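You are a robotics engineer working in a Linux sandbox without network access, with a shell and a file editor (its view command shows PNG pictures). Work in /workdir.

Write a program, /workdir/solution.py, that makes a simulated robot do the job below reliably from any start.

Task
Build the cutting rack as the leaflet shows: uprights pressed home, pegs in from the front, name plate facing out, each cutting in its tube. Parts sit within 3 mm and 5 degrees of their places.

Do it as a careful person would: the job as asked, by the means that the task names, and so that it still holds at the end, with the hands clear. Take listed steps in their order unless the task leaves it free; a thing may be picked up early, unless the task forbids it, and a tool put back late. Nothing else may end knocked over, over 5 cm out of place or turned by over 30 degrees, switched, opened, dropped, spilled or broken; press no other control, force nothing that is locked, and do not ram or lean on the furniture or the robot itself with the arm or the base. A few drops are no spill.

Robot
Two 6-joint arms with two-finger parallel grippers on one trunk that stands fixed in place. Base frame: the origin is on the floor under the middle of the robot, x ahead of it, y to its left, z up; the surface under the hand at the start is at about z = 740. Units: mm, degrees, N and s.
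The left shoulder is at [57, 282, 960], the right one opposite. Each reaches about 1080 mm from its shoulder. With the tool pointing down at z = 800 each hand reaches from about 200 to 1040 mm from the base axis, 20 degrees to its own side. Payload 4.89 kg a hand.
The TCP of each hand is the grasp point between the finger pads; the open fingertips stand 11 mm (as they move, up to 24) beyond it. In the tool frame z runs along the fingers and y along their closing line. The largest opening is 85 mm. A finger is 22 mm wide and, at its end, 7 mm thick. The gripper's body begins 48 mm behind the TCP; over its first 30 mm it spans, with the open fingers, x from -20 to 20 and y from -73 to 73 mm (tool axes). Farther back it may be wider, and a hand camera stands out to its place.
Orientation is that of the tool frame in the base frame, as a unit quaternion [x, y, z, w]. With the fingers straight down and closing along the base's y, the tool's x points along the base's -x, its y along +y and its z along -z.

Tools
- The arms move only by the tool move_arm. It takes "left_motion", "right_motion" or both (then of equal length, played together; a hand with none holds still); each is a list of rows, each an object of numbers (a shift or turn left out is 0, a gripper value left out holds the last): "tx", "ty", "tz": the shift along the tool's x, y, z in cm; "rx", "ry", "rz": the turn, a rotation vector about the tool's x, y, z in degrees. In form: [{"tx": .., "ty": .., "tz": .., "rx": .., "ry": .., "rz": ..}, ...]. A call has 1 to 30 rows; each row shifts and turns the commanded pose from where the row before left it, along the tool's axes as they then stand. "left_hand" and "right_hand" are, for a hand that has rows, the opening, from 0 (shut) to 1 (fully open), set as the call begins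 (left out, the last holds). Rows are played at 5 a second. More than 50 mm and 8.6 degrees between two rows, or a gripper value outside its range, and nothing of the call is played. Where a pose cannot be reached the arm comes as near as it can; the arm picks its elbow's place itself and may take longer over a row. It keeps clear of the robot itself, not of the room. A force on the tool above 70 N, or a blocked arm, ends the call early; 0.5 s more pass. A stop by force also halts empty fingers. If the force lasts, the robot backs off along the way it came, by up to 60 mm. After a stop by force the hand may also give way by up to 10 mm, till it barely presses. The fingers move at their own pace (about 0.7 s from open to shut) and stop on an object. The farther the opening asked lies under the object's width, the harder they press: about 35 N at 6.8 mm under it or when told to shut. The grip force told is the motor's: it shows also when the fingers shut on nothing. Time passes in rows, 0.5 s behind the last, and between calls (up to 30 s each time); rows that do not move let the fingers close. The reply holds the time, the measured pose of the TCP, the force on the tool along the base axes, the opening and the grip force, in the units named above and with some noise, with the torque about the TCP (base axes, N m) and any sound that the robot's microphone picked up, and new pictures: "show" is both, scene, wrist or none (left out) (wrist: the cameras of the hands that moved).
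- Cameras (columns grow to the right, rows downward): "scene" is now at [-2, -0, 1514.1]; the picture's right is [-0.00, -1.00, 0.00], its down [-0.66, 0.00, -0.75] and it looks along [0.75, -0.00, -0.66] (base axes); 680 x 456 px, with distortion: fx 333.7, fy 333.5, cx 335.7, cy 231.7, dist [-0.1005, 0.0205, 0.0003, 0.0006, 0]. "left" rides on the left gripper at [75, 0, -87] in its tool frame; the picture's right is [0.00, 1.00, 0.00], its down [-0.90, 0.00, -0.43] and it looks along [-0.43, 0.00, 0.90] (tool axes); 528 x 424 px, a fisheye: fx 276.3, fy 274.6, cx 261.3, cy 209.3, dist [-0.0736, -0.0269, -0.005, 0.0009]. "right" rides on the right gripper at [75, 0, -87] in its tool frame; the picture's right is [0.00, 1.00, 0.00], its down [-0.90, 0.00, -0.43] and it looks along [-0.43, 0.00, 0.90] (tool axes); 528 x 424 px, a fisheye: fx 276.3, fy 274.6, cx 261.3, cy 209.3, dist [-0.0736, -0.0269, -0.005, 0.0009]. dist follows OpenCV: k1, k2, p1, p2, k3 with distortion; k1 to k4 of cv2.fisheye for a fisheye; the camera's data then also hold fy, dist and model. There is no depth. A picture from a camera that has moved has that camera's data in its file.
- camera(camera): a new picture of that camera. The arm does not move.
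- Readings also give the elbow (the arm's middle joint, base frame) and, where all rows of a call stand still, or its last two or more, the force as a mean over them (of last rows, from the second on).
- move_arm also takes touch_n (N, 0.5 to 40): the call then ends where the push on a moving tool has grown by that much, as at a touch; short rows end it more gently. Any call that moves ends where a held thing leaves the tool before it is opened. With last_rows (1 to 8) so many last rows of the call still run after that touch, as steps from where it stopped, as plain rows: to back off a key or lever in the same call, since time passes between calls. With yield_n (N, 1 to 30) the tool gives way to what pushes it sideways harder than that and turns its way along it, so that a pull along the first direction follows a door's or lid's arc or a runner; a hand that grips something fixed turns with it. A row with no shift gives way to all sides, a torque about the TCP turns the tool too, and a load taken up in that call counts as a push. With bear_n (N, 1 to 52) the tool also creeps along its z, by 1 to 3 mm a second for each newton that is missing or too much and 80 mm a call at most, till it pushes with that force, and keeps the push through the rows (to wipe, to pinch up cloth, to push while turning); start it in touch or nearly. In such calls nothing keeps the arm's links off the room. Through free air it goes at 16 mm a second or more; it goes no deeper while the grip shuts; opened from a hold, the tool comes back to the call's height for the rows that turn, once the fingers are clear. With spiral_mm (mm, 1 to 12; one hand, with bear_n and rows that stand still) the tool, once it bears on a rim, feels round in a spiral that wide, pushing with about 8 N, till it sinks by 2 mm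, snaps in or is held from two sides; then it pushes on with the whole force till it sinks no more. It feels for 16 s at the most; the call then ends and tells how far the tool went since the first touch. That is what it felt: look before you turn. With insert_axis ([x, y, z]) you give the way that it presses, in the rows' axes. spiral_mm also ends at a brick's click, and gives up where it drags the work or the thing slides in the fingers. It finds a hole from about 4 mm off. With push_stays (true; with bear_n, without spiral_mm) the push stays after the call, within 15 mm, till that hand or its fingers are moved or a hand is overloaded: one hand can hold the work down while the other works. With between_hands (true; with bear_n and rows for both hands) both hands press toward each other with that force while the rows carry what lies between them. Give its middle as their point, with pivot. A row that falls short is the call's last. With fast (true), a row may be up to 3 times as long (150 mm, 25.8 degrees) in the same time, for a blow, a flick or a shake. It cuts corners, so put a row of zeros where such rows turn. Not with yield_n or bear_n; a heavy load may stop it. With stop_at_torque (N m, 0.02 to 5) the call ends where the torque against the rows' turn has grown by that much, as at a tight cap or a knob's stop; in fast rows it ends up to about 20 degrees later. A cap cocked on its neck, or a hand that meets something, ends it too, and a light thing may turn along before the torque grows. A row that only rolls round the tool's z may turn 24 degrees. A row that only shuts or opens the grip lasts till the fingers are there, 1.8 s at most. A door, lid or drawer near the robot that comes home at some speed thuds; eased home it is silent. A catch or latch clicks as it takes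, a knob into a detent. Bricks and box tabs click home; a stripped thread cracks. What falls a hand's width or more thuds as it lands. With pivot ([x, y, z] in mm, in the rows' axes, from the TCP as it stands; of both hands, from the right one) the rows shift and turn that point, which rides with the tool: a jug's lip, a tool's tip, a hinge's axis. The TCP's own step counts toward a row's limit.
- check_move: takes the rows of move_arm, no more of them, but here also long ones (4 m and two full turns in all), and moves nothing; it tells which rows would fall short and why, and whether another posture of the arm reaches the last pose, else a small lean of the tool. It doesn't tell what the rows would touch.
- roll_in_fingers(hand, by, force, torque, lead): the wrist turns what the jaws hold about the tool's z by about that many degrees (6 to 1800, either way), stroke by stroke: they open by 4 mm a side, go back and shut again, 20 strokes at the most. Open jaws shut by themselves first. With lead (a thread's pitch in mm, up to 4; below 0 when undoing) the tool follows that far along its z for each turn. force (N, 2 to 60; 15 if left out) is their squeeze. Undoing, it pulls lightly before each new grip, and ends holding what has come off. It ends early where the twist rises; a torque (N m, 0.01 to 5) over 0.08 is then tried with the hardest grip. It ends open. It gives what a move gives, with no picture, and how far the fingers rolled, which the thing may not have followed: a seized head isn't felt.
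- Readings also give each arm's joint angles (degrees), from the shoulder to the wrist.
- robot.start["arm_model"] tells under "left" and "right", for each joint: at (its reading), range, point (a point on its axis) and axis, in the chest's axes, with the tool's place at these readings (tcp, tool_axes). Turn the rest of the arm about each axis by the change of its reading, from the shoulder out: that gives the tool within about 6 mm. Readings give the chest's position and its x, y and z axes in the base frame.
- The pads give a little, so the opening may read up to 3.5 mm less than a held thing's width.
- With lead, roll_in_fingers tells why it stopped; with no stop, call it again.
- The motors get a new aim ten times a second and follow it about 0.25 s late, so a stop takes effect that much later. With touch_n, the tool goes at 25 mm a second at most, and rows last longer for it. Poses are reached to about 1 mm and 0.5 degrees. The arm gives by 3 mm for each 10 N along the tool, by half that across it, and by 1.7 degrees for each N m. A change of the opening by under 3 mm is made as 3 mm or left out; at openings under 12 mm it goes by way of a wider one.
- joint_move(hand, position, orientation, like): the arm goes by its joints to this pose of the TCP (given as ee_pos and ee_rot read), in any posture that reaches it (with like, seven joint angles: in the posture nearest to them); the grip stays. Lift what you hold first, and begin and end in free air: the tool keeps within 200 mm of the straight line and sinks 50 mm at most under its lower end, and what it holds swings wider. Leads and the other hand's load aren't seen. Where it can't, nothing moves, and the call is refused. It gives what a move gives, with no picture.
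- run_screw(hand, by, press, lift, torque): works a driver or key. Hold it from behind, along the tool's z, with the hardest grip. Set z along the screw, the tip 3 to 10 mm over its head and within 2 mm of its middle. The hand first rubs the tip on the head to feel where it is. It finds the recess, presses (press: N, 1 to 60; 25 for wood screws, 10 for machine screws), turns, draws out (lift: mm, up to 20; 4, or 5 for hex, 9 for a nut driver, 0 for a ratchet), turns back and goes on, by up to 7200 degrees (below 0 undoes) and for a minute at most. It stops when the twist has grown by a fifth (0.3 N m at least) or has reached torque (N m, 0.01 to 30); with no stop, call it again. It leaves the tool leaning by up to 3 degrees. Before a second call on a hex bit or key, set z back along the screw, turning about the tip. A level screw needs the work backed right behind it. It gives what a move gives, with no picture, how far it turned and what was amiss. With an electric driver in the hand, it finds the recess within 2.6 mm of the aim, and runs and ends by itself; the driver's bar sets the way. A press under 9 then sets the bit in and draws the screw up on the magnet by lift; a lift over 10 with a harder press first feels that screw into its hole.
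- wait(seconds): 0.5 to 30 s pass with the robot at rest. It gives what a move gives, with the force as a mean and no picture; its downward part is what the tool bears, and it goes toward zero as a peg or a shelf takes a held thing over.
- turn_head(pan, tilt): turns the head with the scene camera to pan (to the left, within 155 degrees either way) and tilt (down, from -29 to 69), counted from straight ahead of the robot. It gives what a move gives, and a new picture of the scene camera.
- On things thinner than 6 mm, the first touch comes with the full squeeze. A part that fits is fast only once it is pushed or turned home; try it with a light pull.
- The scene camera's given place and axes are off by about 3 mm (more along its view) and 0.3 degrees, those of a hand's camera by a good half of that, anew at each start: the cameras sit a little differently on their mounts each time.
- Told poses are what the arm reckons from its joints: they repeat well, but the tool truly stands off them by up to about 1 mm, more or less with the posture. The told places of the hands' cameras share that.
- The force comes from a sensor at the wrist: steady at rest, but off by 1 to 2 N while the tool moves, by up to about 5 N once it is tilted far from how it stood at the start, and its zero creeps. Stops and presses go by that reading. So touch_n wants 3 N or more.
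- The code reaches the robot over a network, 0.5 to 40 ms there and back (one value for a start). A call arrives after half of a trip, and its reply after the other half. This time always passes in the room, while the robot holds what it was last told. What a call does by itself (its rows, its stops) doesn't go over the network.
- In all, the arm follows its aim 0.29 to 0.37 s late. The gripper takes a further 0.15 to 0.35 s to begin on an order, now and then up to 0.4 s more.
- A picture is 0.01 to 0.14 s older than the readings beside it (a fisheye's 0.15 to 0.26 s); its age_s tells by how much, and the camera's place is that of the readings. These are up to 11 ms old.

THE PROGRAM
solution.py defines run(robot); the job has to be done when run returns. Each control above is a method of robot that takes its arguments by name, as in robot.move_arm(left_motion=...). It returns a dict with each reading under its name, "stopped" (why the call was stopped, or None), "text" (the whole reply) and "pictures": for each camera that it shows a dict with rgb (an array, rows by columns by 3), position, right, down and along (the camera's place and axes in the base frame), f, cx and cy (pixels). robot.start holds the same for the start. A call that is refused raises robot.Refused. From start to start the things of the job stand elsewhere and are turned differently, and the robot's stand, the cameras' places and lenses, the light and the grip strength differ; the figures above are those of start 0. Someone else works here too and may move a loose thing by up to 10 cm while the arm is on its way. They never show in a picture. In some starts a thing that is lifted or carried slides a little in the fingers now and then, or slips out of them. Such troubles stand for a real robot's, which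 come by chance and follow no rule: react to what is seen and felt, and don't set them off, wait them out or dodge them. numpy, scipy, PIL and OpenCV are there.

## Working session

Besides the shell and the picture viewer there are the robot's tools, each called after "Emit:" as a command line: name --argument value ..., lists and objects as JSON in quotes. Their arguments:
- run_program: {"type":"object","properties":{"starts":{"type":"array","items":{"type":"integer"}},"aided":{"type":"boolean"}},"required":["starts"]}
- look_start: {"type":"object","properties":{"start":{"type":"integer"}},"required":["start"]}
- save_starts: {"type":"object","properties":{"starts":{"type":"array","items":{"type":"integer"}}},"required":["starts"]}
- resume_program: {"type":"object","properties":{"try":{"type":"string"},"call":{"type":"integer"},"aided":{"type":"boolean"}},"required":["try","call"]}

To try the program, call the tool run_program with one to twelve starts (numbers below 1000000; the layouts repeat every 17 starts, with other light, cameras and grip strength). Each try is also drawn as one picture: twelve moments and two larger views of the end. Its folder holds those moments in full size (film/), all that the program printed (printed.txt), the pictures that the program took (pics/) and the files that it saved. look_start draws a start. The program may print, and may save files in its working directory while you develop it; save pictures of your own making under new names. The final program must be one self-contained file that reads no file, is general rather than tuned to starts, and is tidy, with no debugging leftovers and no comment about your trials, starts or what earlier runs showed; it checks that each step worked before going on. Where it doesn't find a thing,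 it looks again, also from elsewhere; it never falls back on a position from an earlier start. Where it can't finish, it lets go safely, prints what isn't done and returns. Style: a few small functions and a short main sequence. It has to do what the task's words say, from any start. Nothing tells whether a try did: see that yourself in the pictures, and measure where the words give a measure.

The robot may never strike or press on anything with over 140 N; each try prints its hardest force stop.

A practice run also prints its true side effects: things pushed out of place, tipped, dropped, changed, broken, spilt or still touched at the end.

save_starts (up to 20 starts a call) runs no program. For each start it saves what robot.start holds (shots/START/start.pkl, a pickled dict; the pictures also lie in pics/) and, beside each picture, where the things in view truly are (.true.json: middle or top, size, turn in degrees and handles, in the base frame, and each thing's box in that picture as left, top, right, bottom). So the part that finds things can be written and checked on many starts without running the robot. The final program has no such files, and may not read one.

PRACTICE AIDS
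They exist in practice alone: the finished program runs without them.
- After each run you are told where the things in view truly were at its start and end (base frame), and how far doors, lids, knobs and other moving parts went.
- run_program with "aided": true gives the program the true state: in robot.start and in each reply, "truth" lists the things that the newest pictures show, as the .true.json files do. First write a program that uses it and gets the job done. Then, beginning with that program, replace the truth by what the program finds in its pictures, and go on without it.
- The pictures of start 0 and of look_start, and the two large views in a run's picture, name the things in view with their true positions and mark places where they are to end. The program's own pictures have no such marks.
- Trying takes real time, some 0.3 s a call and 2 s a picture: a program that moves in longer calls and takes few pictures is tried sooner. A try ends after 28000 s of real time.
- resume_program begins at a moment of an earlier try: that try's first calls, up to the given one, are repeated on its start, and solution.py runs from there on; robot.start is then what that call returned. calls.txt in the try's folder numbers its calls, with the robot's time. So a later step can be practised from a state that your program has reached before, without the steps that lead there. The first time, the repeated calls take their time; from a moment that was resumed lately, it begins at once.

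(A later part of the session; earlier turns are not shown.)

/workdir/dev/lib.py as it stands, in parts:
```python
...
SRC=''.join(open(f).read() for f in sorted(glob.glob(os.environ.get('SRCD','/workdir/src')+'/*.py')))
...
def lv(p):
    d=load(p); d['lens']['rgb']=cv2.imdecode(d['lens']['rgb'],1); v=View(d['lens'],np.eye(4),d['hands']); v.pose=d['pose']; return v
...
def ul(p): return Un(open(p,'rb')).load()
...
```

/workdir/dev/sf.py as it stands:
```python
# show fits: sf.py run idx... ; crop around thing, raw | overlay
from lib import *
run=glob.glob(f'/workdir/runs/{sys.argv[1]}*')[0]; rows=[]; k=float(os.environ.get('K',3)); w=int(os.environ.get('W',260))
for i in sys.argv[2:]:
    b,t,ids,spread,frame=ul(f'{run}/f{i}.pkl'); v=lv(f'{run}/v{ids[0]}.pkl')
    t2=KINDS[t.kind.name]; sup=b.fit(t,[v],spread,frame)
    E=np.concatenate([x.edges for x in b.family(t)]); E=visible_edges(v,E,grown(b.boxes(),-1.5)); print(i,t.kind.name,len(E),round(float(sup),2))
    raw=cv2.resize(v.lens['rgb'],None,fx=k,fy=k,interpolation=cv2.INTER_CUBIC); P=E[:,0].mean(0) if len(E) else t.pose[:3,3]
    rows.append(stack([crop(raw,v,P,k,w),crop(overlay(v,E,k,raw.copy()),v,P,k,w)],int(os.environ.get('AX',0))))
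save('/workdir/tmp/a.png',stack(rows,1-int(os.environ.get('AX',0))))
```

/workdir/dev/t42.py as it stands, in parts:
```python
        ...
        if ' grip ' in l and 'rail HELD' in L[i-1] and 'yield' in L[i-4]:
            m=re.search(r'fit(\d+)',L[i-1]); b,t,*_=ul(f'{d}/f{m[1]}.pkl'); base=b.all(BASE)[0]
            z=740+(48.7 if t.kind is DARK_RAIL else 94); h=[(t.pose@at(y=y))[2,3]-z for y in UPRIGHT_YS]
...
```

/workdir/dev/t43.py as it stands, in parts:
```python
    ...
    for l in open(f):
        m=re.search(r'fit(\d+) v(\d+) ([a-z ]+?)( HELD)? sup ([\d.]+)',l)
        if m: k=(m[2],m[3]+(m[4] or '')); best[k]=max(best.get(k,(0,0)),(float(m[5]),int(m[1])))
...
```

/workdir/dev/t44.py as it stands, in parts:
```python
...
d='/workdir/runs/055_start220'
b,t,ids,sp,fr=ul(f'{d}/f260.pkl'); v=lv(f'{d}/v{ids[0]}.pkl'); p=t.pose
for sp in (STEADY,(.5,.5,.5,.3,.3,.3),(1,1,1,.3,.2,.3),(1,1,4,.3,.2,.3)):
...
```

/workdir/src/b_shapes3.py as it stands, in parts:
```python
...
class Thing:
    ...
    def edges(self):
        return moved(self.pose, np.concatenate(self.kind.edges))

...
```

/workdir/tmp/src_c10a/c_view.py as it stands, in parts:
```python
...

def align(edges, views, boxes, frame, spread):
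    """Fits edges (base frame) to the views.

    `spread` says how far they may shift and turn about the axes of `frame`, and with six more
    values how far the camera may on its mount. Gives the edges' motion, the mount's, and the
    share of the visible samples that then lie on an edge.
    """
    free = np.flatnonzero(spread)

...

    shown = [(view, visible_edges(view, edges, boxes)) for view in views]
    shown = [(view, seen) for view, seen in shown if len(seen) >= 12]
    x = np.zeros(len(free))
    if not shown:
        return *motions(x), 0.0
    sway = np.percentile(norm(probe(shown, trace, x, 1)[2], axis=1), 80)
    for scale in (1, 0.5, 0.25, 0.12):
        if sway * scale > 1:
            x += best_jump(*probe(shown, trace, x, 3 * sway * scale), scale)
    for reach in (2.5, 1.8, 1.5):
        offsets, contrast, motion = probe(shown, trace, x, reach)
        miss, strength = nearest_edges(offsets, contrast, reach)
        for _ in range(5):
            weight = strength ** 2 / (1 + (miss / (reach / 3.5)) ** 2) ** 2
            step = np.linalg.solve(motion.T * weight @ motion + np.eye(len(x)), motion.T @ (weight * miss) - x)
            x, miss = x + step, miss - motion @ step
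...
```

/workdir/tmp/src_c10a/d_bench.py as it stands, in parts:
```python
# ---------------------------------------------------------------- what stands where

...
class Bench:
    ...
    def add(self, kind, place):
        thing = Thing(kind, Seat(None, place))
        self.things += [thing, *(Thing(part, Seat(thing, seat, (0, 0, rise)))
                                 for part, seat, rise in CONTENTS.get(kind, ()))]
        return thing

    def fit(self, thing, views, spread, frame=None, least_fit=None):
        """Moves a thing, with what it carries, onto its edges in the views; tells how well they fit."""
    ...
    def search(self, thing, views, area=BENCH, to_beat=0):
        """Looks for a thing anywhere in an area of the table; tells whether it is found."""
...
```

Emit:
run_program --starts '[216,221,222,223,224,226,227,228,246,230,231,232]'

```text
start 216: the program ran to its end; ended at 1062 s after 691 calls; force stops 0; side effects: none; picture: runs/057_start216/film.png
truly, at the start (base frame, mm): rack base middle [817.0, 39.0, 756.0], turned -90.0 degrees; locking peg middle [649.0, 336.0, 749.0], turned -82.0 degrees; locking peg middle [661.0, 475.0, 749.0], turned -73.0 degrees; dark rail middle [682.0, 37.0, 756.0], turned -94.0 degrees; green rail middle [958.0, 39.0, 756.0], turned -92.0 degrees; rooting tube middle [728.0, 331.0, 808.0], turned -98.0 degrees; pothos cutting middle [835.0, -336.0, 812.0], turned -108.0 degrees; rooting tube middle [782.0, 324.0, 808.0], turned -98.0 degrees; inch plant cutting middle [886.0, 448.0, 812.0], turned -99.0 degrees; rooting tube middle [837.0, 316.0, 808.0], turned -98.0 degrees; coleus cutting middle [768.0, 467.0, 812.0], turned -99.0 degrees; rooting tube middle [684.0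, -216.0, 808.0], turned -91.0 degrees; pothos cutting middle [949.0, -373.0, 812.0], turned -108.0 degrees; rooting tube middle [739.0, -217.0, 808.0], turned -91.0 degrees; inch plant cutting middle [827.0, 457.0, 812.0], turned -99.0 degrees; rooting tube middle [794.0, -218.0, 808.0], turned -91.0 degrees
truly, at the end (base frame, mm): rack base middle [817.0, 39.0, 756.0], turned -90.0 degrees; locking peg middle [821.0, 213.0, 851.0], turned -90.0 degrees; locking peg middle [819.0, -136.0, 851.0], turned -91.0 degrees; dark rail middle [822.0, 39.0, 793.0], turned -90.0 degrees; green rail middle [822.0, 39.0, 838.0], turned -90.0 degrees; rooting tube middle [822.0, 65.0, 807.0], turned -90.0 degrees; pothos cutting middle [823.0, 168.0, 864.0], turned -90.0 degrees; rooting tube middle [822.0, 116.0, 807.0], turned -95.0 degrees; inch plant cutting middle [823.0, 116.0, 864.0], turned -91.0 degrees; rooting tube middle [823.0, 169.0, 807.0], turned -91.0 degrees; coleus cutting middle [821.0, -91.0, 864.0], turned -91.0 degrees; rooting tube middle [821.0, -91.0, 807.0], turned -90.0 degrees; pothos cutting middle [822.0, 12.0, 864.0], turned -90.0 degrees; rooting tube middle [822.0, -39.0, 807.0], turned -90.0 degrees; inch plant cutting middle [823.0, -39.0, 864.0], turned -90.0 degrees; rooting tube middle [822.0, 13.0, 807.0], turned -90.0 degrees
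The rack is built.

start 221: the program ran to its end; ended at 1287 s after 828 calls; force stops 0; side effects: none; picture: runs/057_start221/film.png
truly, at the start (base frame, mm): rack base middle [846.0, 56.0, 756.0], turned -93.0 degrees; locking peg middle [785.0, 388.0, 749.0], turned -108.0 degrees; locking peg middle [818.0, 463.0, 749.0], turned -63.0 degrees; dark rail middle [720.0, 54.0, 756.0], turned -93.0 degrees; green rail middle [988.0, 46.0, 756.0], turned -90.0 degrees; rooting tube middle [752.0, 315.0, 808.0], turned -90.0 degrees; pothos cutting middle [818.0, -329.0, 812.0], turned -107.0 degrees; rooting tube middle [807.0, 315.0, 808.0], turned -90.0 degrees; inch plant cutting middle [1016.0, 458.0, 812.0], turned -85.0 degrees; rooting tube middle [862.0, 316.0, 808.0], turned -90.0 degrees; coleus cutting middle [897.0, 447.0, 812.0], turned -85.0 degrees; rooting tube middle [745.0, -208.0, 808.0], turned -94.0 degrees; pothos cutting middle [933.0, -364.0, 812.0], turned -107.0 degrees; rooting tube middle [800.0, -212.0, 808.0], turned -94.0 degrees; inch plant cutting middle [956.0, 452.0, 812.0], turned -85.0 degrees; rooting tube middle [854.0, -216.0, 808.0], turned -94.0 degrees
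truly, at the end (base frame, mm): rack base middle [846.0, 56.0, 756.0], turned -93.0 degrees; locking peg middle [857.0, 231.0, 851.0], turned -93.0 degrees; locking peg middle [840.0, -119.0, 851.0], turned -93.0 degrees; dark rail middle [851.0, 55.0, 793.0], turned -93.0 degrees; green rail middle [851.0, 55.0, 838.0], turned -93.0 degrees; rooting tube middle [853.0, 81.0, 807.0], turned -86.0 degrees; pothos cutting middle [857.0, 184.0, 864.0], turned -93.0 degrees; rooting tube middle [854.0, 133.0, 807.0], turned -85.0 degrees; inch plant cutting middle [854.0, 133.0, 864.0], turned -93.0 degrees; rooting tube middle [857.0, 185.0, 807.0], turned -93.0 degrees; coleus cutting middle [844.0, -75.0, 864.0], turned -93.0 degrees; rooting tube middle [845.0, -75.0, 807.0], turned -93.0 degrees; pothos cutting middle [851.0, 30.0, 864.0], turned -93.0 degrees; rooting tube middle [847.0, -22.0, 807.0], turned -98.0 degrees; inch plant cutting middle [847.0, -22.0, 864.0], turned -92.0 degrees; rooting tube middle [850.0, 29.0, 807.0], turned -92.0 degrees
The peg does not go in; trying again
The rack is built.

start 222: the program ran to its end; ended at 1244 s after 777 calls; force stops 0; side effects: none; picture: runs/057_start222/film.png
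truly, at the start (base frame, mm): rack base middle [811.0, 62.0, 756.0], turned -95.0 degrees; locking peg middle [744.0, 402.0, 749.0], turned 42.0 degrees; locking peg middle [656.0, 381.0, 749.0], turned -87.0 degrees; dark rail middle [705.0, 62.0, 756.0], turned -90.0 degrees; green rail middle [977.0, 16.0, 756.0], turned -94.0 degrees; rooting tube middle [654.0, 314.0, 808.0], turned -89.0 degrees; pothos cutting middle [751.0, -376.0, 812.0], turned -70.0 degrees; rooting tube middle [709.0, 315.0, 808.0], turned -89.0 degrees; inch plant cutting middle [947.0, 463.0, 812.0], turned -70.0 degrees; rooting tube middle [764.0, 316.0, 808.0], turned -89.0 degrees; coleus cutting middle [834.0, 422.0, 812.0], turned -70.0 degrees; rooting tube middle [663.0, -206.0, 808.0], turned -94.0 degrees; pothos cutting middle [863.0, -334.0, 812.0], turned -70.0 degrees; rooting tube middle [718.0, -210.0, 808.0], turned -94.0 degrees; inch plant cutting middle [890.0, 442.0, 812.0], turned -70.0 degrees; rooting tube middle [773.0, -215.0, 808.0], turned -94.0 degrees
truly, at the end (base frame, mm): rack base middle [811.0, 62.0, 756.0], turned -95.0 degrees; locking peg middle [828.0, 236.0, 851.0], turned -95.0 degrees; locking peg middle [798.0, -112.0, 851.0], turned -95.0 degrees; dark rail middle [816.0, 62.0, 793.0], turned -95.0 degrees; green rail middle [816.0, 61.0, 838.0], turned -95.0 degrees; rooting tube middle [818.0, 88.0, 807.0], turned -95.0 degrees; pothos cutting middle [828.0, 190.0, 864.0], turned -94.0 degrees; rooting tube middle [822.0, 139.0, 807.0], turned -95.0 degrees; inch plant cutting middle [823.0, 139.0, 864.0], turned -95.0 degrees; rooting tube middle [827.0, 191.0, 807.0], turned -80.0 degrees; coleus cutting middle [804.0, -68.0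, 864.0], turned -95.0 degrees; rooting tube middle [804.0, -68.0, 807.0], turned -95.0 degrees; pothos cutting middle [814.0, 36.0, 864.0], turned -96.0 degrees; rooting tube middle [809.0, -16.0, 807.0], turned -94.0 degrees; inch plant cutting middle [809.0, -15.0, 864.0], turned -96.0 degrees; rooting tube middle [813.0, 36.0, 807.0], turned -96.0 degrees
The green rail does not come up with the hand; trying again
The rack is built.

start 223: the program ran to its end; ended at 1374 s after 745 calls; force stops 0; side effects: none; picture: runs/057_start223/film.png
truly, at the start (base frame, mm): rack base middle [852.0, 7.0, 756.0], turned -83.0 degrees; locking peg middle [698.0, 351.0, 749.0], turned -116.0 degrees; locking peg middle [806.0, 466.0, 749.0], turned -60.0 degrees; dark rail middle [728.0, 12.0, 756.0], turned -95.0 degrees; green rail middle [992.0, -19.0, 756.0], turned -89.0 degrees; rooting tube middle [708.0, 264.0, 808.0], turned -90.0 degrees; pothos cutting middle [809.0, -419.0, 812.0], turned -83.0 degrees; rooting tube middle [763.0, 264.0, 808.0], turned -90.0 degrees; inch plant cutting middle [979.0, 358.0, 812.0], turned -92.0 degrees; rooting tube middle [818.0, 264.0, 808.0], turned -90.0 degrees; coleus cutting middle [859.0, 362.0, 812.0], turned -92.0 degrees; rooting tube middle [716.0, -268.0, 808.0], turned -92.0 degrees; pothos cutting middle [929.0, -404.0, 812.0], turned -83.0 degrees; rooting tube middle [771.0, -270.0, 808.0], turned -92.0 degrees; inch plant cutting middle [919.0, 360.0, 812.0], turned -92.0 degrees; rooting tube middle [826.0, -272.0, 808.0], turned -92.0 degrees
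truly, at the end (base frame, mm): rack base middle [852.0, 7.0, 756.0], turned -83.0 degrees; locking peg middle [834.0, 181.0, 851.0], turned -83.0 degrees; locking peg middle [806.0, 466.0, 749.0], turned -60.0 degrees; dark rail middle [857.0, 8.0, 793.0], turned -83.0 degrees; green rail middle [857.0, 7.0, 838.0], turned -83.0 degrees; rooting tube middle [708.0, 264.0, 808.0], turned -90.0 degrees; pothos cutting middle [809.0, -419.0, 812.0], turned -83.0 degrees; rooting tube middle [763.0, 264.0, 808.0], turned -90.0 degrees; inch plant cutting middle [979.0, 358.0, 812.0], turned -92.0 degrees; rooting tube middle [818.0, 264.0, 808.0], turned -90.0 degrees; coleus cutting middle [859.0, 362.0, 812.0], turned -92.0 degrees; rooting tube middle [716.0, -268.0, 808.0], turned -92.0 degrees; pothos cutting middle [929.0, -404.0, 812.0], turned -83.0 degrees; rooting tube middle [771.0, -270.0, 808.0], turned -92.0 degrees; inch plant cutting middle [919.0, 360.0, 812.0], turned -92.0 degrees; rooting tube middle [826.0, -272.0, 808.0], turned -92.0 degrees
The peg is not seen in its place; trying again
The peg is not where it was; trying again
The peg is not where it was; trying again
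Giving up: the peg is lost. Not in place: 2 x peg, 1 x name plate, 6 x tube, 6 x cutting

start 224: the program ran to its end; ended at 1133 s after 734 calls; force stops 0; side effects: none; picture: runs/057_start224/film.png
truly, at the start (base frame, mm): rack base middle [770.0, 10.0, 756.0], turned -93.0 degrees; locking peg middle [605.0, 325.0, 749.0], turned 62.0 degrees; locking peg middle [602.0, 419.0, 749.0], turned -72.0 degrees; dark rail middle [659.0, 10.0, 756.0], turned -89.0 degrees; green rail middle [929.0, -6.0, 756.0], turned -96.0 degrees; rooting tube middle [681.0, 267.0, 808.0], turned -91.0 degrees; pothos cutting middle [820.0, -364.0, 812.0], turned -111.0 degrees; rooting tube middle [736.0, 267.0, 808.0], turned -91.0 degrees; inch plant cutting middle [841.0, 370.0, 812.0], turned -118.0 degrees; rooting tube middle [791.0, 266.0, 808.0], turned -91.0 degrees; coleus cutting middle [735.0, 426.0, 812.0], turned -118.0 degrees; rooting tube middle [616.0, -263.0, 808.0], turned -86.0 degrees; pothos cutting middle [933.0, -406.0, 812.0], turned -111.0 degrees; rooting tube middle [671.0, -259.0, 808.0], turned -86.0 degrees; inch plant cutting middle [788.0, 398.0, 812.0], turned -118.0 degrees; rooting tube middle [726.0, -256.0, 808.0], turned -86.0 degrees
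truly, at the end (base frame, mm): rack base middle [770.0, 10.0, 756.0], turned -93.0 degrees; locking peg middle [780.0, 184.0, 851.0], turned -92.0 degrees; locking peg middle [764.0, -166.0, 851.0], turned -92.0 degrees; dark rail middle [775.0, 9.0, 793.0], turned -93.0 degrees; green rail middle [775.0, 9.0, 838.0], turned -93.0 degrees; rooting tube middle [777.0, 35.0, 807.0], turned -92.0 degrees; pothos cutting middle [780.0, 138.0, 864.0], turned -92.0 degrees; rooting tube middle [779.0, 87.0, 807.0], turned -93.0 degrees; inch plant cutting middle [779.0, 87.0, 864.0], turned -93.0 degrees; rooting tube middle [781.0, 139.0, 807.0], turned -93.0 degrees; coleus cutting middle [770.0, -122.0, 864.0], turned -93.0 degrees; rooting tube middle [769.0, -121.0, 807.0], turned -92.0 degrees; pothos cutting middle [773.0, -17.0, 864.0], turned -92.0 degrees; rooting tube middle [772.0, -69.0, 807.0], turned -92.0 degrees; inch plant cutting middle [772.0, -69.0, 864.0], turned -92.0 degrees; rooting tube middle [773.0, -16.0, 807.0], turned -92.0 degrees
The rack is built.

start 226: the program ran to its end; ended at 1061 s after 689 calls; force stops 0; side effects: none; picture: runs/057_start226/film.png
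truly, at the start (base frame, mm): rack base middle [771.0, 163.0, 756.0], turned -92.0 degrees; locking peg middle [621.0, 490.0, 749.0], turned -91.0 degrees; locking peg middle [597.0, 560.0, 749.0], turned -66.0 degrees; dark rail middle [672.0, 149.0, 756.0], turned -91.0 degrees; green rail middle [880.0, 150.0, 756.0], turned -90.0 degrees; rooting tube middle [615.0, 415.0, 808.0], turned -89.0 degrees; pothos cutting middle [789.0, -209.0, 812.0], turned -90.0 degrees; rooting tube middle [670.0, 416.0, 808.0], turned -89.0 degrees; inch plant cutting middle [818.0, 515.0, 812.0], turned -102.0 degrees; rooting tube middle [725.0, 418.0, 808.0], turned -89.0 degrees; coleus cutting middle [701.0, 541.0, 812.0], turned -102.0 degrees; rooting tube middle [617.0, -118.0, 808.0], turned -86.0 degrees; pothos cutting middle [909.0, -210.0, 812.0], turned -90.0 degrees; rooting tube middle [672.0, -114.0, 808.0], turned -86.0 degrees; inch plant cutting middle [760.0, 528.0, 812.0], turned -102.0 degrees; rooting tube middle [727.0, -110.0, 808.0], turned -86.0 degrees
truly, at the end (base frame, mm): rack base middle [771.0, 163.0, 756.0], turned -92.0 degrees; locking peg middle [781.0, 337.0, 851.0], turned -93.0 degrees; locking peg middle [767.0, -12.0, 851.0], turned -92.0 degrees; dark rail middle [776.0, 162.0, 793.0], turned -92.0 degrees; green rail middle [777.0, 162.0, 838.0], turned -92.0 degrees; rooting tube middle [777.0, 188.0, 807.0], turned -94.0 degrees; pothos cutting middle [781.0, 292.0, 864.0], turned -93.0 degrees; rooting tube middle [780.0, 240.0, 807.0], turned -92.0 degrees; inch plant cutting middle [780.0, 239.0, 864.0], turned -92.0 degrees; rooting tube middle [781.0, 292.0, 807.0], turned -92.0 degrees; coleus cutting middle [771.0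, 31.0, 864.0], turned -93.0 degrees; rooting tube middle [772.0, 32.0, 807.0], turned -92.0 degrees; pothos cutting middle [776.0, 136.0, 864.0], turned -92.0 degrees; rooting tube middle [774.0, 84.0, 807.0], turned -92.0 degrees; inch plant cutting middle [774.0, 84.0, 864.0], turned -93.0 degrees; rooting tube middle [776.0, 136.0, 807.0], turned -92.0 degrees
The rack is built.

start 227: the program ran to its end; ended at 1103 s after 692 calls; force stops 0; side effects: none; picture: runs/057_start227/film.png
truly, at the start (base frame, mm): rack base middle [875.0, 95.0, 756.0], turned -91.0 degrees; locking peg middle [697.0, 421.0, 749.0], turned -114.0 degrees; locking peg middle [745.0, 538.0, 749.0], turned -99.0 degrees; dark rail middle [739.0, 101.0, 756.0], turned -100.0 degrees; green rail middle [991.0, 91.0, 756.0], turned -89.0 degrees; rooting tube middle [798.0, 380.0, 808.0], turned -93.0 degrees; pothos cutting middle [794.0, -255.0, 812.0], turned -103.0 degrees; rooting tube middle [853.0, 377.0, 808.0], turned -93.0 degrees; inch plant cutting middle [984.0, 476.0, 812.0], turned -111.0 degrees; rooting tube middle [908.0, 374.0, 808.0], turned -93.0 degrees; coleus cutting middle [872.0, 519.0, 812.0], turned -111.0 degrees; rooting tube middle [730.0, -165.0, 808.0], turned -90.0 degrees; pothos cutting middle [911.0, -281.0, 812.0], turned -103.0 degrees; rooting tube middle [785.0, -165.0, 808.0], turned -90.0 degrees; inch plant cutting middle [928.0, 497.0, 812.0], turned -111.0 degrees; rooting tube middle [840.0, -165.0, 808.0], turned -90.0 degrees
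truly, at the end (base frame, mm): rack base middle [875.0, 95.0, 756.0], turned -91.0 degrees; locking peg middle [879.0, 270.0, 851.0], turned -90.0 degrees; locking peg middle [875.0, -80.0, 851.0], turned -90.0 degrees; dark rail middle [880.0, 95.0, 793.0], turned -91.0 degrees; green rail middle [880.0, 95.0, 838.0], turned -91.0 degrees; rooting tube middle [880.0, 120.0, 807.0], turned -90.0 degrees; pothos cutting middle [882.0, 225.0, 864.0], turned -93.0 degrees; rooting tube middle [881.0, 173.0, 807.0], turned -90.0 degrees; inch plant cutting middle [881.0, 173.0, 864.0], turned -91.0 degrees; rooting tube middle [882.0, 225.0, 807.0], turned -91.0 degrees; coleus cutting middle [878.0, -36.0, 864.0], turned -91.0 degrees; rooting tube middle [878.0, -36.0, 807.0], turned -90.0 degrees; pothos cutting middle [880.0, 69.0, 864.0], turned -90.0 degrees; rooting tube middle [879.0, 16.0, 807.0], turned -91.0 degrees; inch plant cutting middle [879.0, 16.0, 864.0], turned -90.0 degrees; rooting tube middle [880.0, 69.0, 807.0], turned -90.0 degrees
The rack is built.

start 228: the program ran to its end; ended at 1064 s after 705 calls; force stops 0; side effects: none; picture: runs/057_start228/film.png
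truly, at the start (base frame, mm): rack base middle [788.0, 146.0, 756.0], turned -92.0 degrees; locking peg middle [692.0, 514.0, 749.0], turned -95.0 degrees; locking peg middle [673.0, 587.0, 749.0], turned 75.0 degrees; dark rail middle [679.0, 143.0, 756.0], turned -90.0 degrees; green rail middle [918.0, 141.0, 756.0], turned -100.0 degrees; rooting tube middle [688.0, 418.0, 808.0], turned -88.0 degrees; pothos cutting middle [736.0, -248.0, 812.0], turned -89.0 degrees; rooting tube middle [743.0, 419.0, 808.0], turned -88.0 degrees; inch plant cutting middle [909.0, 518.0, 812.0], turned -114.0 degrees; rooting tube middle [798.0, 421.0, 808.0], turned -88.0 degrees; coleus cutting middle [800.0, 568.0, 812.0], turned -114.0 degrees; rooting tube middle [674.0, -120.0, 808.0], turned -90.0 degrees; pothos cutting middle [856.0, -245.0, 812.0], turned -89.0 degrees; rooting tube middle [729.0, -119.0, 808.0], turned -90.0 degrees; inch plant cutting middle [854.0, 543.0, 812.0], turned -114.0 degrees; rooting tube middle [784.0, -119.0, 808.0], turned -90.0 degrees
truly, at the end (base frame, mm): rack base middle [788.0, 146.0, 756.0], turned -92.0 degrees; locking peg middle [797.0, 320.0, 851.0], turned -92.0 degrees; locking peg middle [784.0, -29.0, 851.0], turned -92.0 degrees; dark rail middle [793.0, 146.0, 793.0], turned -92.0 degrees; green rail middle [793.0, 146.0, 838.0], turned -92.0 degrees; rooting tube middle [794.0, 172.0, 807.0], turned -92.0 degrees; pothos cutting middle [799.0, 275.0, 864.0], turned -90.0 degrees; rooting tube middle [797.0, 224.0, 807.0], turned -92.0 degrees; inch plant cutting middle [796.0, 223.0, 864.0], turned -92.0 degrees; rooting tube middle [799.0, 275.0, 807.0], turned -93.0 degrees; coleus cutting middle [788.0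, 15.0, 864.0], turned -92.0 degrees; rooting tube middle [788.0, 15.0, 807.0], turned -93.0 degrees; pothos cutting middle [792.0, 119.0, 864.0], turned -92.0 degrees; rooting tube middle [790.0, 67.0, 807.0], turned -92.0 degrees; inch plant cutting middle [791.0, 67.0, 864.0], turned -92.0 degrees; rooting tube middle [792.0, 119.0, 807.0], turned -93.0 degrees
The rack is built.

start 246: the program ran to its end; ended at 1208 s after 753 calls; force stops 0; side effects: none; picture: runs/057_start246/film.png
truly, at the start (base frame, mm): rack base middle [866.0, -14.0, 756.0], turned -92.0 degrees; locking peg middle [698.0, 347.0, 749.0], turned -110.0 degrees; locking peg middle [732.0, 450.0, 749.0], turned -112.0 degrees; dark rail middle [715.0, 2.0, 756.0], turned -87.0 degrees; green rail middle [972.0, -9.0, 756.0], turned -85.0 degrees; rooting tube middle [760.0, 267.0, 808.0], turned -93.0 degrees; pothos cutting middle [879.0, -355.0, 812.0], turned -101.0 degrees; rooting tube middle [815.0, 264.0, 808.0], turned -93.0 degrees; inch plant cutting middle [941.0, 431.0, 812.0], turned -55.0 degrees; rooting tube middle [870.0, 261.0, 808.0], turned -93.0 degrees; coleus cutting middle [843.0, 363.0, 812.0], turned -55.0 degrees; rooting tube middle [730.0, -265.0, 808.0], turned -90.0 degrees; pothos cutting middle [997.0, -378.0, 812.0], turned -101.0 degrees; rooting tube middle [785.0, -265.0, 808.0], turned -90.0 degrees; inch plant cutting middle [892.0, 397.0, 812.0], turned -55.0 degrees; rooting tube middle [840.0, -265.0, 808.0], turned -90.0 degrees
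truly, at the end (base frame, mm): rack base middle [866.0, -14.0, 756.0], turned -92.0 degrees; locking peg middle [875.0, 160.0, 851.0], turned -93.0 degrees; locking peg middle [862.0, -189.0, 851.0], turned -92.0 degrees; dark rail middle [870.0, -14.0, 793.0], turned -92.0 degrees; green rail middle [871.0, -14.0, 838.0], turned -92.0 degrees; rooting tube middle [865.0, -144.0, 807.0], turned -92.0 degrees; pothos cutting middle [875.0, 116.0, 864.0], turned -92.0 degrees; rooting tube middle [874.0, 64.0, 807.0], turned -91.0 degrees; inch plant cutting middle [874.0, 64.0, 864.0], turned -92.0 degrees; rooting tube middle [876.0, 116.0, 807.0], turned -92.0 degrees; coleus cutting middle [865.0, -143.0, 864.0], turned -92.0 degrees; rooting tube middle [868.0, -92.0, 807.0], turned -93.0 degrees; pothos cutting middle [869.0, -40.0, 864.0], turned -94.0 degrees; rooting tube middle [869.0, -40.0, 807.0], turned -92.0 degrees; inch plant cutting middle [867.0, -92.0, 864.0], turned -93.0 degrees; rooting tube middle [871.0, 12.0, 807.0], turned -92.0 degrees
The dark rail is not seen in its place; trying again
The rack is built.

start 230: the program ran to its end; ended at 1234 s after 795 calls; force stops 0; side effects: none; picture: runs/057_start230/film.png
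truly, at the start (base frame, mm): rack base middle [796.0, 43.0, 756.0], turned -95.0 degrees; locking peg middle [711.0, 388.0, 749.0], turned -85.0 degrees; locking peg middle [680.0, 438.0, 749.0], turned -95.0 degrees; dark rail middle [685.0, 50.0, 756.0], turned -90.0 degrees; green rail middle [954.0, 9.0, 756.0], turned -96.0 degrees; rooting tube middle [666.0, 304.0, 808.0], turned -86.0 degrees; pothos cutting middle [854.0, -323.0, 812.0], turned -90.0 degrees; rooting tube middle [721.0, 308.0, 808.0], turned -86.0 degrees; inch plant cutting middle [884.0, 455.0, 812.0], turned -99.0 degrees; rooting tube middle [776.0, 311.0, 808.0], turned -86.0 degrees; coleus cutting middle [766.0, 474.0, 812.0], turned -99.0 degrees; rooting tube middle [642.0, -215.0, 808.0], turned -88.0 degrees; pothos cutting middle [974.0, -324.0, 812.0], turned -90.0 degrees; rooting tube middle [697.0, -213.0, 808.0], turned -88.0 degrees; inch plant cutting middle [825.0, 464.0, 812.0], turned -99.0 degrees; rooting tube middle [752.0, -212.0, 808.0], turned -88.0 degrees
truly, at the end (base frame, mm): rack base middle [796.0, 43.0, 756.0], turned -95.0 degrees; locking peg middle [816.0, 217.0, 851.0], turned -95.0 degrees; locking peg middle [782.0, -132.0, 851.0], turned -96.0 degrees; dark rail middle [801.0, 42.0, 793.0], turned -96.0 degrees; green rail middle [801.0, 42.0, 838.0], turned -96.0 degrees; rooting tube middle [804.0, 68.0, 807.0], turned -95.0 degrees; pothos cutting middle [814.0, 171.0, 864.0], turned -95.0 degrees; rooting tube middle [808.0, 121.0, 807.0], turned -95.0 degrees; inch plant cutting middle [808.0, 120.0, 864.0], turned -95.0 degrees; rooting tube middle [814.0, 172.0, 807.0], turned -95.0 degrees; coleus cutting middle [788.0, -88.0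, 864.0], turned -95.0 degrees; rooting tube middle [789.0, -87.0, 807.0], turned -96.0 degrees; pothos cutting middle [799.0, 17.0, 864.0], turned -96.0 degrees; rooting tube middle [794.0, -36.0, 807.0], turned -95.0 degrees; inch plant cutting middle [794.0, -36.0, 864.0], turned -95.0 degrees; rooting tube middle [799.0, 16.0, 807.0], turned -96.0 degrees
The upright does not come up with the hand; trying again
The peg is not where it was; trying again
The cutting is not where it was; trying again
The rack is built.

start 231: the program ran to its end; ended at 1234 s after 778 calls; force stops 0; side effects: none; picture: runs/057_start231/film.png
truly, at the start (base frame, mm): rack base middle [854.0, 4.0, 756.0], turned -98.0 degrees; locking peg middle [810.0, 408.0, 749.0], turned -101.0 degrees; locking peg middle [707.0, 337.0, 749.0], turned -55.0 degrees; dark rail middle [720.0, 6.0, 756.0], turned -92.0 degrees; green rail middle [979.0, 16.0, 756.0], turned -89.0 degrees; rooting tube middle [730.0, 265.0, 808.0], turned -90.0 degrees; pothos cutting middle [822.0, -411.0, 812.0], turned -77.0 degrees; rooting tube middle [785.0, 265.0, 808.0], turned -90.0 degrees; inch plant cutting middle [1031.0, 382.0, 812.0], turned -79.0 degrees; rooting tube middle [840.0, 265.0, 808.0], turned -90.0 degrees; coleus cutting middle [913.0, 360.0, 812.0], turned -79.0 degrees; rooting tube middle [777.0, -255.0, 808.0], turned -96.0 degrees; pothos cutting middle [939.0, -384.0, 812.0], turned -77.0 degrees; rooting tube middle [832.0, -260.0, 808.0], turned -96.0 degrees; inch plant cutting middle [972.0, 371.0, 812.0], turned -79.0 degrees; rooting tube middle [886.0, -266.0, 808.0], turned -96.0 degrees
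truly, at the end (base frame, mm): rack base middle [854.0, 4.0, 756.0], turned -98.0 degrees; locking peg middle [832.0, -170.0, 851.0], turned -98.0 degrees; locking peg middle [881.0, 177.0, 851.0], turned -98.0 degrees; dark rail middle [859.0, 3.0, 793.0], turned -98.0 degrees; green rail middle [859.0, 3.0, 838.0], turned -98.0 degrees; rooting tube middle [862.0, 29.0, 807.0], turned -98.0 degrees; pothos cutting middle [877.0, 131.0, 864.0], turned -98.0 degrees; rooting tube middle [871.0, 81.0, 807.0], turned -98.0 degrees; inch plant cutting middle [871.0, 82.0, 864.0], turned -97.0 degrees; rooting tube middle [878.0, 132.0, 807.0], turned -98.0 degrees; coleus cutting middle [841.0, -126.0, 864.0], turned -96.0 degrees; rooting tube middle [848.0, -74.0, 807.0], turned -98.0 degrees; pothos cutting middle [854.0, -22.0, 864.0], turned -99.0 degrees; rooting tube middle [855.0, -22.0, 807.0], turned -98.0 degrees; inch plant cutting middle [848.0, -74.0, 864.0], turned -99.0 degrees; rooting tube middle [841.0, -126.0, 807.0], turned -98.0 degrees
The rack is built.

start 232: the program ran to its end; ended at 1201 s after 754 calls; force stops 0; side effects: none; picture: runs/057_start232/film.png
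truly, at the start (base frame, mm): rack base middle [845.0, -63.0, 756.0], turned -90.0 degrees; locking peg middle [709.0, 277.0, 749.0], turned -89.0 degrees; locking peg middle [738.0, 367.0, 749.0], turned 2.0 degrees; dark rail middle [741.0, -50.0, 756.0], turned -90.0 degrees; green rail middle [1012.0, -62.0, 756.0], turned -92.0 degrees; rooting tube middle [737.0, 206.0, 808.0], turned -88.0 degrees; pothos cutting middle [832.0, -463.0, 812.0], turned -81.0 degrees; rooting tube middle [792.0, 208.0, 808.0], turned -88.0 degrees; inch plant cutting middle [936.0, 336.0, 812.0], turned -98.0 degrees; rooting tube middle [847.0, 209.0, 808.0], turned -88.0 degrees; coleus cutting middle [817.0, 353.0, 812.0], turned -98.0 degrees; rooting tube middle [731.0, -316.0, 808.0], turned -90.0 degrees; pothos cutting middle [951.0, -445.0, 812.0], turned -81.0 degrees; rooting tube middle [786.0, -316.0, 808.0], turned -90.0 degrees; inch plant cutting middle [877.0, 344.0, 812.0], turned -98.0 degrees; rooting tube middle [841.0, -316.0, 808.0], turned -90.0 degrees
truly, at the end (base frame, mm): rack base middle [845.0, -64.0, 756.0], turned -90.0 degrees; locking peg middle [847.0, 112.0, 851.0], turned -89.0 degrees; locking peg middle [849.0, -239.0, 851.0], turned -89.0 degrees; dark rail middle [851.0, -64.0, 793.0], turned -90.0 degrees; green rail middle [851.0, -64.0, 838.0], turned -90.0 degrees; rooting tube middle [850.0, -38.0, 807.0], turned -89.0 degrees; pothos cutting middle [850.0, 65.0, 864.0], turned -90.0 degrees; rooting tube middle [850.0, 14.0, 807.0], turned -89.0 degrees; inch plant cutting middle [850.0, 14.0, 864.0], turned -89.0 degrees; rooting tube middle [850.0, 66.0, 807.0], turned -89.0 degrees; coleus cutting middle [852.0, -194.0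, 864.0], turned -90.0 degrees; rooting tube middle [852.0, -194.0, 807.0], turned -89.0 degrees; pothos cutting middle [850.0, -90.0, 864.0], turned -90.0 degrees; rooting tube middle [851.0, -142.0, 807.0], turned -90.0 degrees; inch plant cutting middle [851.0, -141.0, 864.0], turned -90.0 degrees; rooting tube middle [851.0, -90.0, 807.0], turned -89.0 degrees
The rack is built.
```

```bash
cd /workdir && sed -n '/=== STEP 4 /,$p' runs/057_start223/log.txt | cut -c1-150 | awk '!/HELD/ || (c++%3==2)' | sed -n 9,52p
```

```text
[286|414]   fit166 v286 peg HELD sup 0.91 d -0.0 0.0 0.0 / 0.00 0.01 0.03
[286|414] PLACE peg [828.2 180.6 842.3]
[289|420]   fit169 v289 peg HELD sup 0.75 d -0.0 0.0 0.0 / -0.00 0.30 -0.01
[289|420]   fit170 v289 base sup 0.73 d 0.9 -1.1 0.0 / 0.00 0.00 0.36  at 852.5 5.8 7.07
[289|420]   fit171 v289 upright sup 0.70 d -0.0 0.1 0.1 / -0.44 0.44 0.00
[290|421]   l move touch_n=12 err [ 0.1 -0.2  0.2] -0.04yaw F [1.1, -0.4, -0.3] T-0.01 19.9 
[291|423]   l move touch_n=4 err [ 0.1  0.2 -0.5] -0.04yaw F [0.1, -0.2, -0.3] T0.00 19.9 
[292|426]   l move touch_n=4 err [ 0.2  0.  -0.3] -0.00yaw F [-0.5, -1.2, -2.2] T-0.03 19.9 
[294|427]   fit174 v294 peg HELD sup 0.65 d -0.0 0.2 0.0 / -0.00 0.03 -0.02
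[294|427]   fit175 v294 base sup 0.72 d 0.1 -0.3 0.0 / 0.00 0.00 0.13  at 852.6 5.6 7.19
[294|427]   fit176 v294 upright sup 0.73 d -0.1 0.3 0.0 / -0.47 0.24 -0.18
[295|431]   l move touch_n=4 err [-0.6 -1.2 -0.3] 0.11yaw F [-3.0, -0.5, -2.2] T0.02 19.9 
[297|432]   fit179 v297 peg HELD sup 0.79 d 0.0 -0.2 0.1 / 0.00 1.04 -0.00
[297|432]   fit180 v297 base sup 0.79 d -0.3 -0.2 0.0 / 0.00 0.00 -0.00  at 852.3 5.4 7.19
[297|432]   fit181 v297 upright sup 0.76 d 0.2 -0.0 0.0 / 0.22 -0.20 -0.04
[298|434]   l grip 34.0 -> 33.9 0.1 F [0.0, -0.6, 0.4] 
[301|437]   fit182 v301 base sup 0.71 d -0.3 0.1 0.0 / 0.00 0.00 -0.22  at 852.0 5.5 6.97
[301|437]   fit183 v301 peg sup 0.49 d 0.0 0.0 0.0 / -0.00 -0.00 -0.00
[304|440]   fit184 v304 base sup 0.74 d 0.1 -0.2 0.0 / 0.00 0.00 0.11  at 852.1 5.3 7.07
[304|440]   fit185 v304 peg sup 0.39 d -0.0 -0.0 0.0 / 0.00 -0.00 -0.00
[304|440] TROUBLE in place : the peg is not seen in its place
[304|440] RECOVER peg
[305|440]   l grip 34.0 -> 33.9 0.0 F [0.5, -1.0, 0.6] 
[309|445]   fit186 v309 base sup 0.74 d -0.2 0.2 0.0 / 0.00 0.00 0.00  at 851.9 5.5 7.08
[309|445]   fit187 v309 base sup 0.73 d -0.0 -0.0 0.0 / 0.00 0.00 0.01  at 851.9 5.4 7.09
[309|445]   fit188 v309 peg sup 0.49 d 0.0 0.0 0.0 / -0.00 -0.00 0.00
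[324|461]   TRACE peg False [6. 0. 9.] up [0.0, 0.0, 1.0]
[339|494]   TRACE peg False [6. 0. 9.] up [0.0, 0.0, 1.0]
[354|526]   TRACE peg False [6. 0. 9.] up [0.0, 0.0, 1.0]
[372|577]   TRACE peg False [6. 0. 9.] up [0.0, 0.0, 1.0]
[390|630]   TRACE peg False [6. 0. 9.] up [0.0, 0.0, 1.0]
[405|657]   TRACE peg True [778.8 247.9 846.7] up [0.65, 0.03, 0.76]
[405|657] RECOVERED None 778.0 248.9 836.0 / 42.39 -23.40 111.70
[405|657] PICK peg  [778.  248.9 836. ] left cost 11.6 w 20 o 27 at [-10.  -0.  30.] z [-0.26, 0.44, -0.86] yaw -63 spare 50
[407|675]   l grip 27.0 -> 26.9 0.0 F [0.4, 0.2, -2.1] 
[409|676]   fit189 v409 peg sup 0.12 d 0.0 0.0 -0.0 / -0.00 -0.00 0.00  at 778.0 248.9 116.70
[409|676]   search peg False 778.0 248.9 836.0 / 42.39 -23.40 111.70
[409|676] TROUBLE in pick : the peg is not where it was
[409|676] RECOVER peg
[410|678]   l grip 27.0 -> 26.9 0.0 F [0.6, 0.3, -1.9] 
[426|697]   TRACE peg False [6. 0. 9.] up [0.0, 0.0, 1.0]
[441|723]   TRACE peg False [6. 0. 9.] up [0.0, 0.0, 1.0]
[456|752]   TRACE peg False [6. 0. 9.] up [0.0, 0.0, 1.0]
[471|781]   TRACE peg False [6. 0. 9.] up [0.0, 0.0, 1.0]
```

```bash
cd /workdir/dev && export OMP_NUM_THREADS=1 OPENBLAS_NUM_THREADS=1 && K=5 W=200 python3 sf.py 057_start223 179 183 185 188
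```

```text
179 peg 38 0.79
183 peg 45 0.49
185 peg 41 0.39
188 peg 41 0.49
```

View /workdir/tmp/a.png

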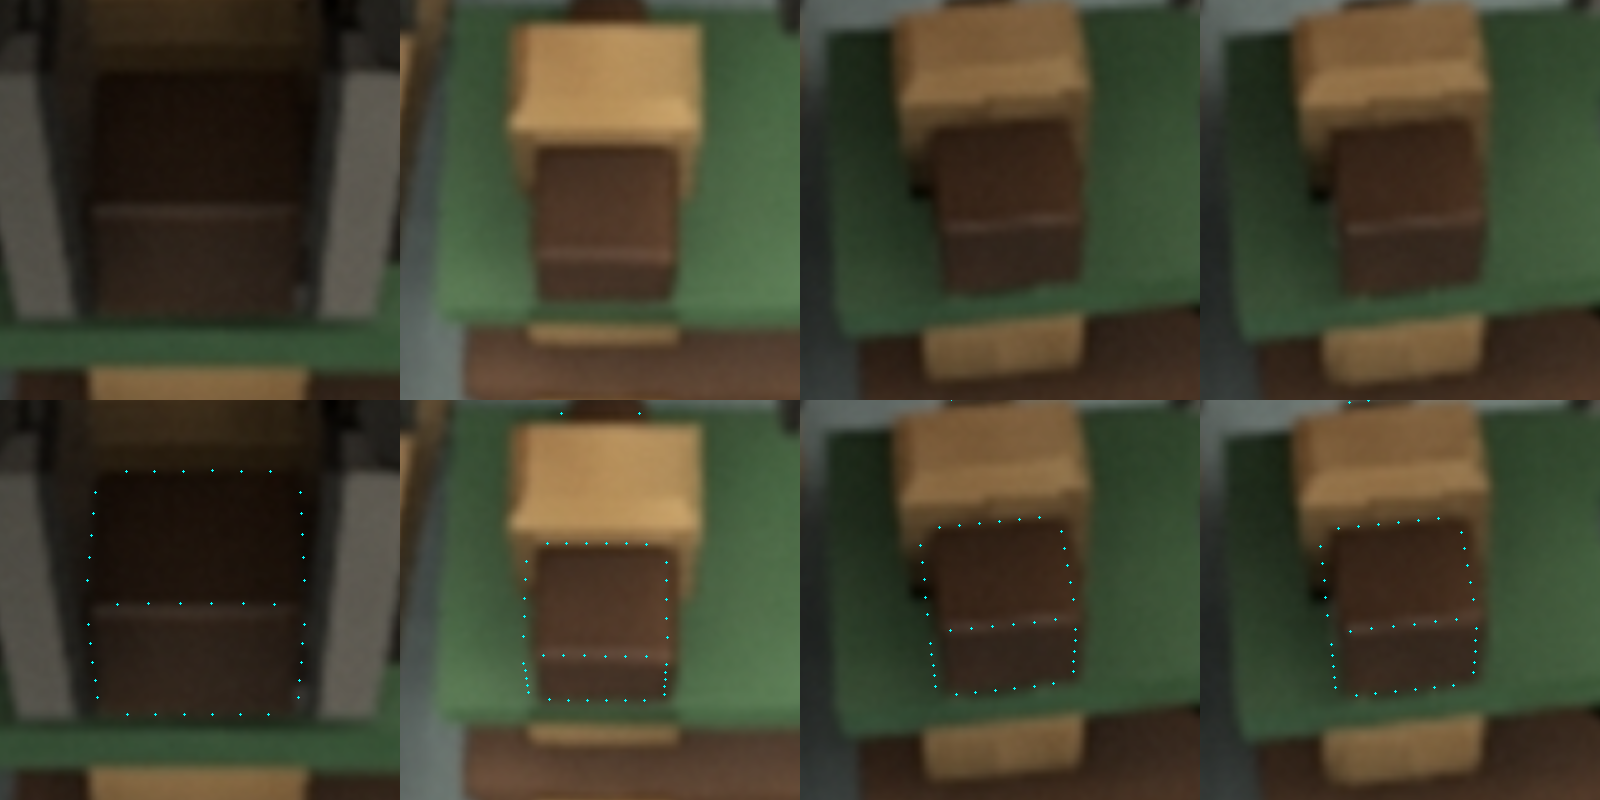

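```bash
cd /workdir/dev && export OMP_NUM_THREADS=1 OPENBLAS_NUM_THREADS=1 && cat > t45.py <<'E'
from lib import *
import lib,re,collections,multiprocessing as mp
old=lib.align
src=SRC[SRC.index('def align('):SRC.index('# ---------------------------------------------------------------- what stands')]
ns=dict(lib.__dict__); exec(src.replace("if sway * scale > 1:","if sway * scale > 1 or scale == 1:"),ns); new=ns['align']
def job(d):
    R=[]; seen=set()
    for l in open(d+'/log.txt'):
        m=re.search(r'fit(\d+) v(\d+) ([a-z ]+?)( HELD)? sup ([\d.]+)',l)
        if not m or (m[2],m[3]) in seen or int(m[1])<12: continue
        seen.add((m[2],m[3]))
        if float(m[5])>.8 and int(m[1])%4: continue
        b,t,ids,sp,fr=ul(f'{d}/f{m[1]}.pkl'); v=lv(f'{d}/v{ids[0]}.pkl'); p=t.seat; out=[]
        for f in (old,new):
            lib.align=f; t.seat=p; s=b.fit(t,[v],sp,fr,least_fit=0); out.append((s,t.edges[:,0]))
        R.append((m[3]+(m[4] or ''),out[0][0],out[1][0],norm(out[0][1]-out[1][1],axis=1).max(),d[23:]+':'+m[1]))
    return R
R=sum(mp.Pool(2).map(job,sorted(glob.glob('/workdir/runs/057*'))),[])
D=collections.defaultdict(list)
for r in R: D[r[0]].append(r)
for k,a in sorted(D.items()):
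    ch=[r for r in a if r[3]>.5]
    print(k,len(a),'changed',len(ch),'better',sum(r[2]>r[1]+.05 for r in a),'worse',sum(r[2]<r[1]-.05 for r in a),' '.join(f'{r[1]:.2f}>{r[2]:.2f}({r[3]:.1f})' for r in sorted(ch,key=lambda r:-r[3])[:7]))
E
time python3 t45.py
```

```text
base 474 changed 0 better 0 worse 0 
cutting 214 changed 0 better 1 worse 0 
cutting HELD 169 changed 0 better 0 worse 1 
cutting block 66 changed 0 better 0 worse 0 
dark rail 19 changed 0 better 0 worse 0 
dark rail HELD 96 changed 0 better 0 worse 0 
green rail 64 changed 0 better 0 worse 0 
green rail HELD 51 changed 0 better 0 worse 0 
name plate 21 changed 0 better 0 worse 0 
name plate HELD 19 changed 0 better 0 worse 0 
peg 44 changed 0 better 0 worse 0 
peg HELD 44 changed 0 better 0 worse 0 
plate stand 10 changed 0 better 0 worse 0 
tube 137 changed 0 better 0 worse 0 
tube HELD 51 changed 0 better 0 worse 0 
tube holder 36 changed 0 better 0 worse 0 
upright 79 changed 0 better 0 worse 0 
upright HELD 37 changed 0 better 0 worse 0 
real	1m1.006s
user	1m48.252s
sys	0m3.057s
```

```bash
cd /workdir && grep -B34 "peg does not go in" runs/057_start221/log.txt | cut -c1-130 | grep -v "base sup" | awk '!/HELD/ || (c++%3==2)' | head -24; echo; grep -B9 "does not come up" runs/057_start222/log.txt | cut -c1-140 | tail -7; grep "PICK green" runs/057_start222/log.txt; echo; grep -B6 -A6 "cutting is not where" runs/057_start230/log.txt | cut -c1-140
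```

```text
[305|423]   fit192 v305 peg HELD sup 0.98 d 0.0 0.0 -0.0 / -0.00 0.01 -0.00
[305|423]   fit194 v305 upright sup 1.00 d 0.0 0.1 0.0 / 0.12 -0.19 -0.13
[306|426]   l move touch_n=25 err [-0.  -0.1  0.2] 0.00yaw F [0.2, 0.2, 0.6] T0.01 20.0 
[309|428]   fit197 v309 peg HELD sup 0.96 d -0.0 0.0 0.0 / -0.01 0.16 0.01
[309|428]   fit199 v309 upright sup 0.79 d 0.1 0.0 0.0 / -0.00 -0.19 0.04
[310|430]   l move touch_n=12 err [ 0.1  0.4 -0.1] -0.07yaw F [0.0, 0.4, 0.1] T0.01 20.0 
[311|431]   l move touch_n=4 err [ 0.2 -0.6  0.5] -0.07yaw F [-0.5, 0.4, 0.9] T0.02 20.0 
[312|434]   l move touch_n=4 err [-6.6  0.2  0.3] -0.00yaw F [-1.1, 0.9, -0.1] T0.01 20.0 stopped in row 8 (
[314|435]   fit202 v314 peg HELD sup 0.89 d -0.0 -0.0 0.0 / -0.00 0.06 0.01
[314|435]   fit204 v314 upright sup 0.90 d -0.2 -0.1 -0.1 / 0.66 -0.12 -0.08
[315|437]   l move touch_n=25 err [-0.1 -0.3 -0. ] -0.00yaw F [-0.5, 0.7, 0.0] T0.01 20.0 
[318|440]   fit207 v318 peg HELD sup 0.87 d 0.0 0.0 -0.0 / 0.00 0.07 0.00
[318|440]   fit209 v318 upright sup 0.86 d 0.0 0.1 -0.0 / -0.60 -0.01 0.01
[319|441]   l move touch_n=12 err [-0.6  0.2 -0.4] 0.07yaw F [0.1, 0.3, -0.3] T0.02 20.0 
[320|443]   l move touch_n=4 err [-0.1  0.8 -0.2] 0.07yaw F [-0.4, 0.5, 0.2] T0.01 20.0 
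[321|446]   l move touch_n=4 err [-3.6 -0.4 -0.5] 0.12yaw F [-1.0, 0.2, -1.1] T0.02 20.0 stopped in row 11 
[323|447]   fit212 v323 peg HELD sup 0.93 d 0.0 -0.0 -0.0 / -0.00 -0.03 0.02
[323|447]   fit214 v323 upright sup 0.91 d -0.3 0.0 -0.1 / 0.30 0.20 -0.09
[324|449]   l move touch_n=25 err [-0.4  0.1  1.6] -0.00yaw F [0.0, 0.9, -0.1] T0.00 20.0 
[324|449] TROUBLE in place : the peg does not go in

[236|342]   r grip 44.0 -> 52.4 26.4 F [0.5, -0.4, -0.2] 
[237|344]   r move touch_n=25 err [0.4 0.1 0.2] -0.01yaw F [0.2, -0.3, -1.5] T0.04 52.4 
[239|346]   fit150 v239 green rail HELD sup 0.43 d 0.0 0.0 0.0 / -0.00 -0.00 -0.00
[239|346]   fit151 v239 green rail HELD sup 0.97 d 0.4 -0.0 -1.9 / 0.04 8.88 0.13
[239|346]   fit152 v239 green rail HELD sup 0.97 d 0.2 -0.0 -0.1 / -0.03 0.08 0.04
[240|348]   r move touch_n=4 err [0.1 0.1 0.2] 0.02yaw F [0.7, 0.3, 1.3] T0.00 52.4 
[240|348] TROUBLE in pick : the green rail does not come up with the hand
[226|327] PICK green rail  [976.6  15.3 752. ] right cost 14.5 w 52 o 66 at [ -2.3 -80.8  18.5] z [0.17, 0.33, -0.93] yaw 89 spare 5
[270|422] PICK green rail  [976.6  16.4 752. ] right cost 14.8 w 52 o 66 at [ -2.3 -80.8  18.5] z [0.17, 0.33, -0.93] yaw -91 spare 5

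[695|1062]   fit464 v695 base sup 0.70 d 0.0 0.2 -0.0 / 0.00 0.00 0.12  at 796.5 43.1 -5.52
[695|1062]   fit465 v695 cutting sup 0.53 d 0.0 0.1 0.1 / -0.07 0.00 -0.00
[695|1062] PICK cutting pothos [807.  118.3 867.4] left cost 1.7 w 28 o 42 at [-0.   0.  26.4] z [0.01, 0.01, -1.0] yaw -95 spare 94
[698|1074]   l grip 42.0 -> 42.2 0.0 F [0.3, 0.4, 0.0] 
[700|1075]   fit466 v700 base sup 0.71 d 0.4 0.1 -0.0 / 0.00 0.00 0.28  at 796.9 43.3 -5.24
[700|1075]   fit467 v700 cutting sup 0.24 d 0.0 0.0 0.0 / -0.00 0.00 0.00
[700|1075] TROUBLE in pick : the cutting is not where it was
[700|1075] RECOVER cutting
[701|1076]   l grip 42.0 -> 42.2 0.1 F [0.3, 0.3, -0.1] 
[705|1083]   fit468 v705 base sup 0.79 d -0.4 0.0 -0.0 / 0.00 0.00 -0.12  at 796.5 43.3 -5.36
[705|1083]   fit469 v705 base sup 0.79 d -0.0 -0.0 -0.0 / 0.00 0.00 -0.00  at 796.5 43.3 -5.36
[705|1083]   fit470 v705 cutting sup 0.52 d -0.0 -0.0 -0.0 / -0.03 0.00 0.00
[705|1083] RECOVERED tube 806.7 118.4 867.4 / 0.63 -0.74 -5.24
```

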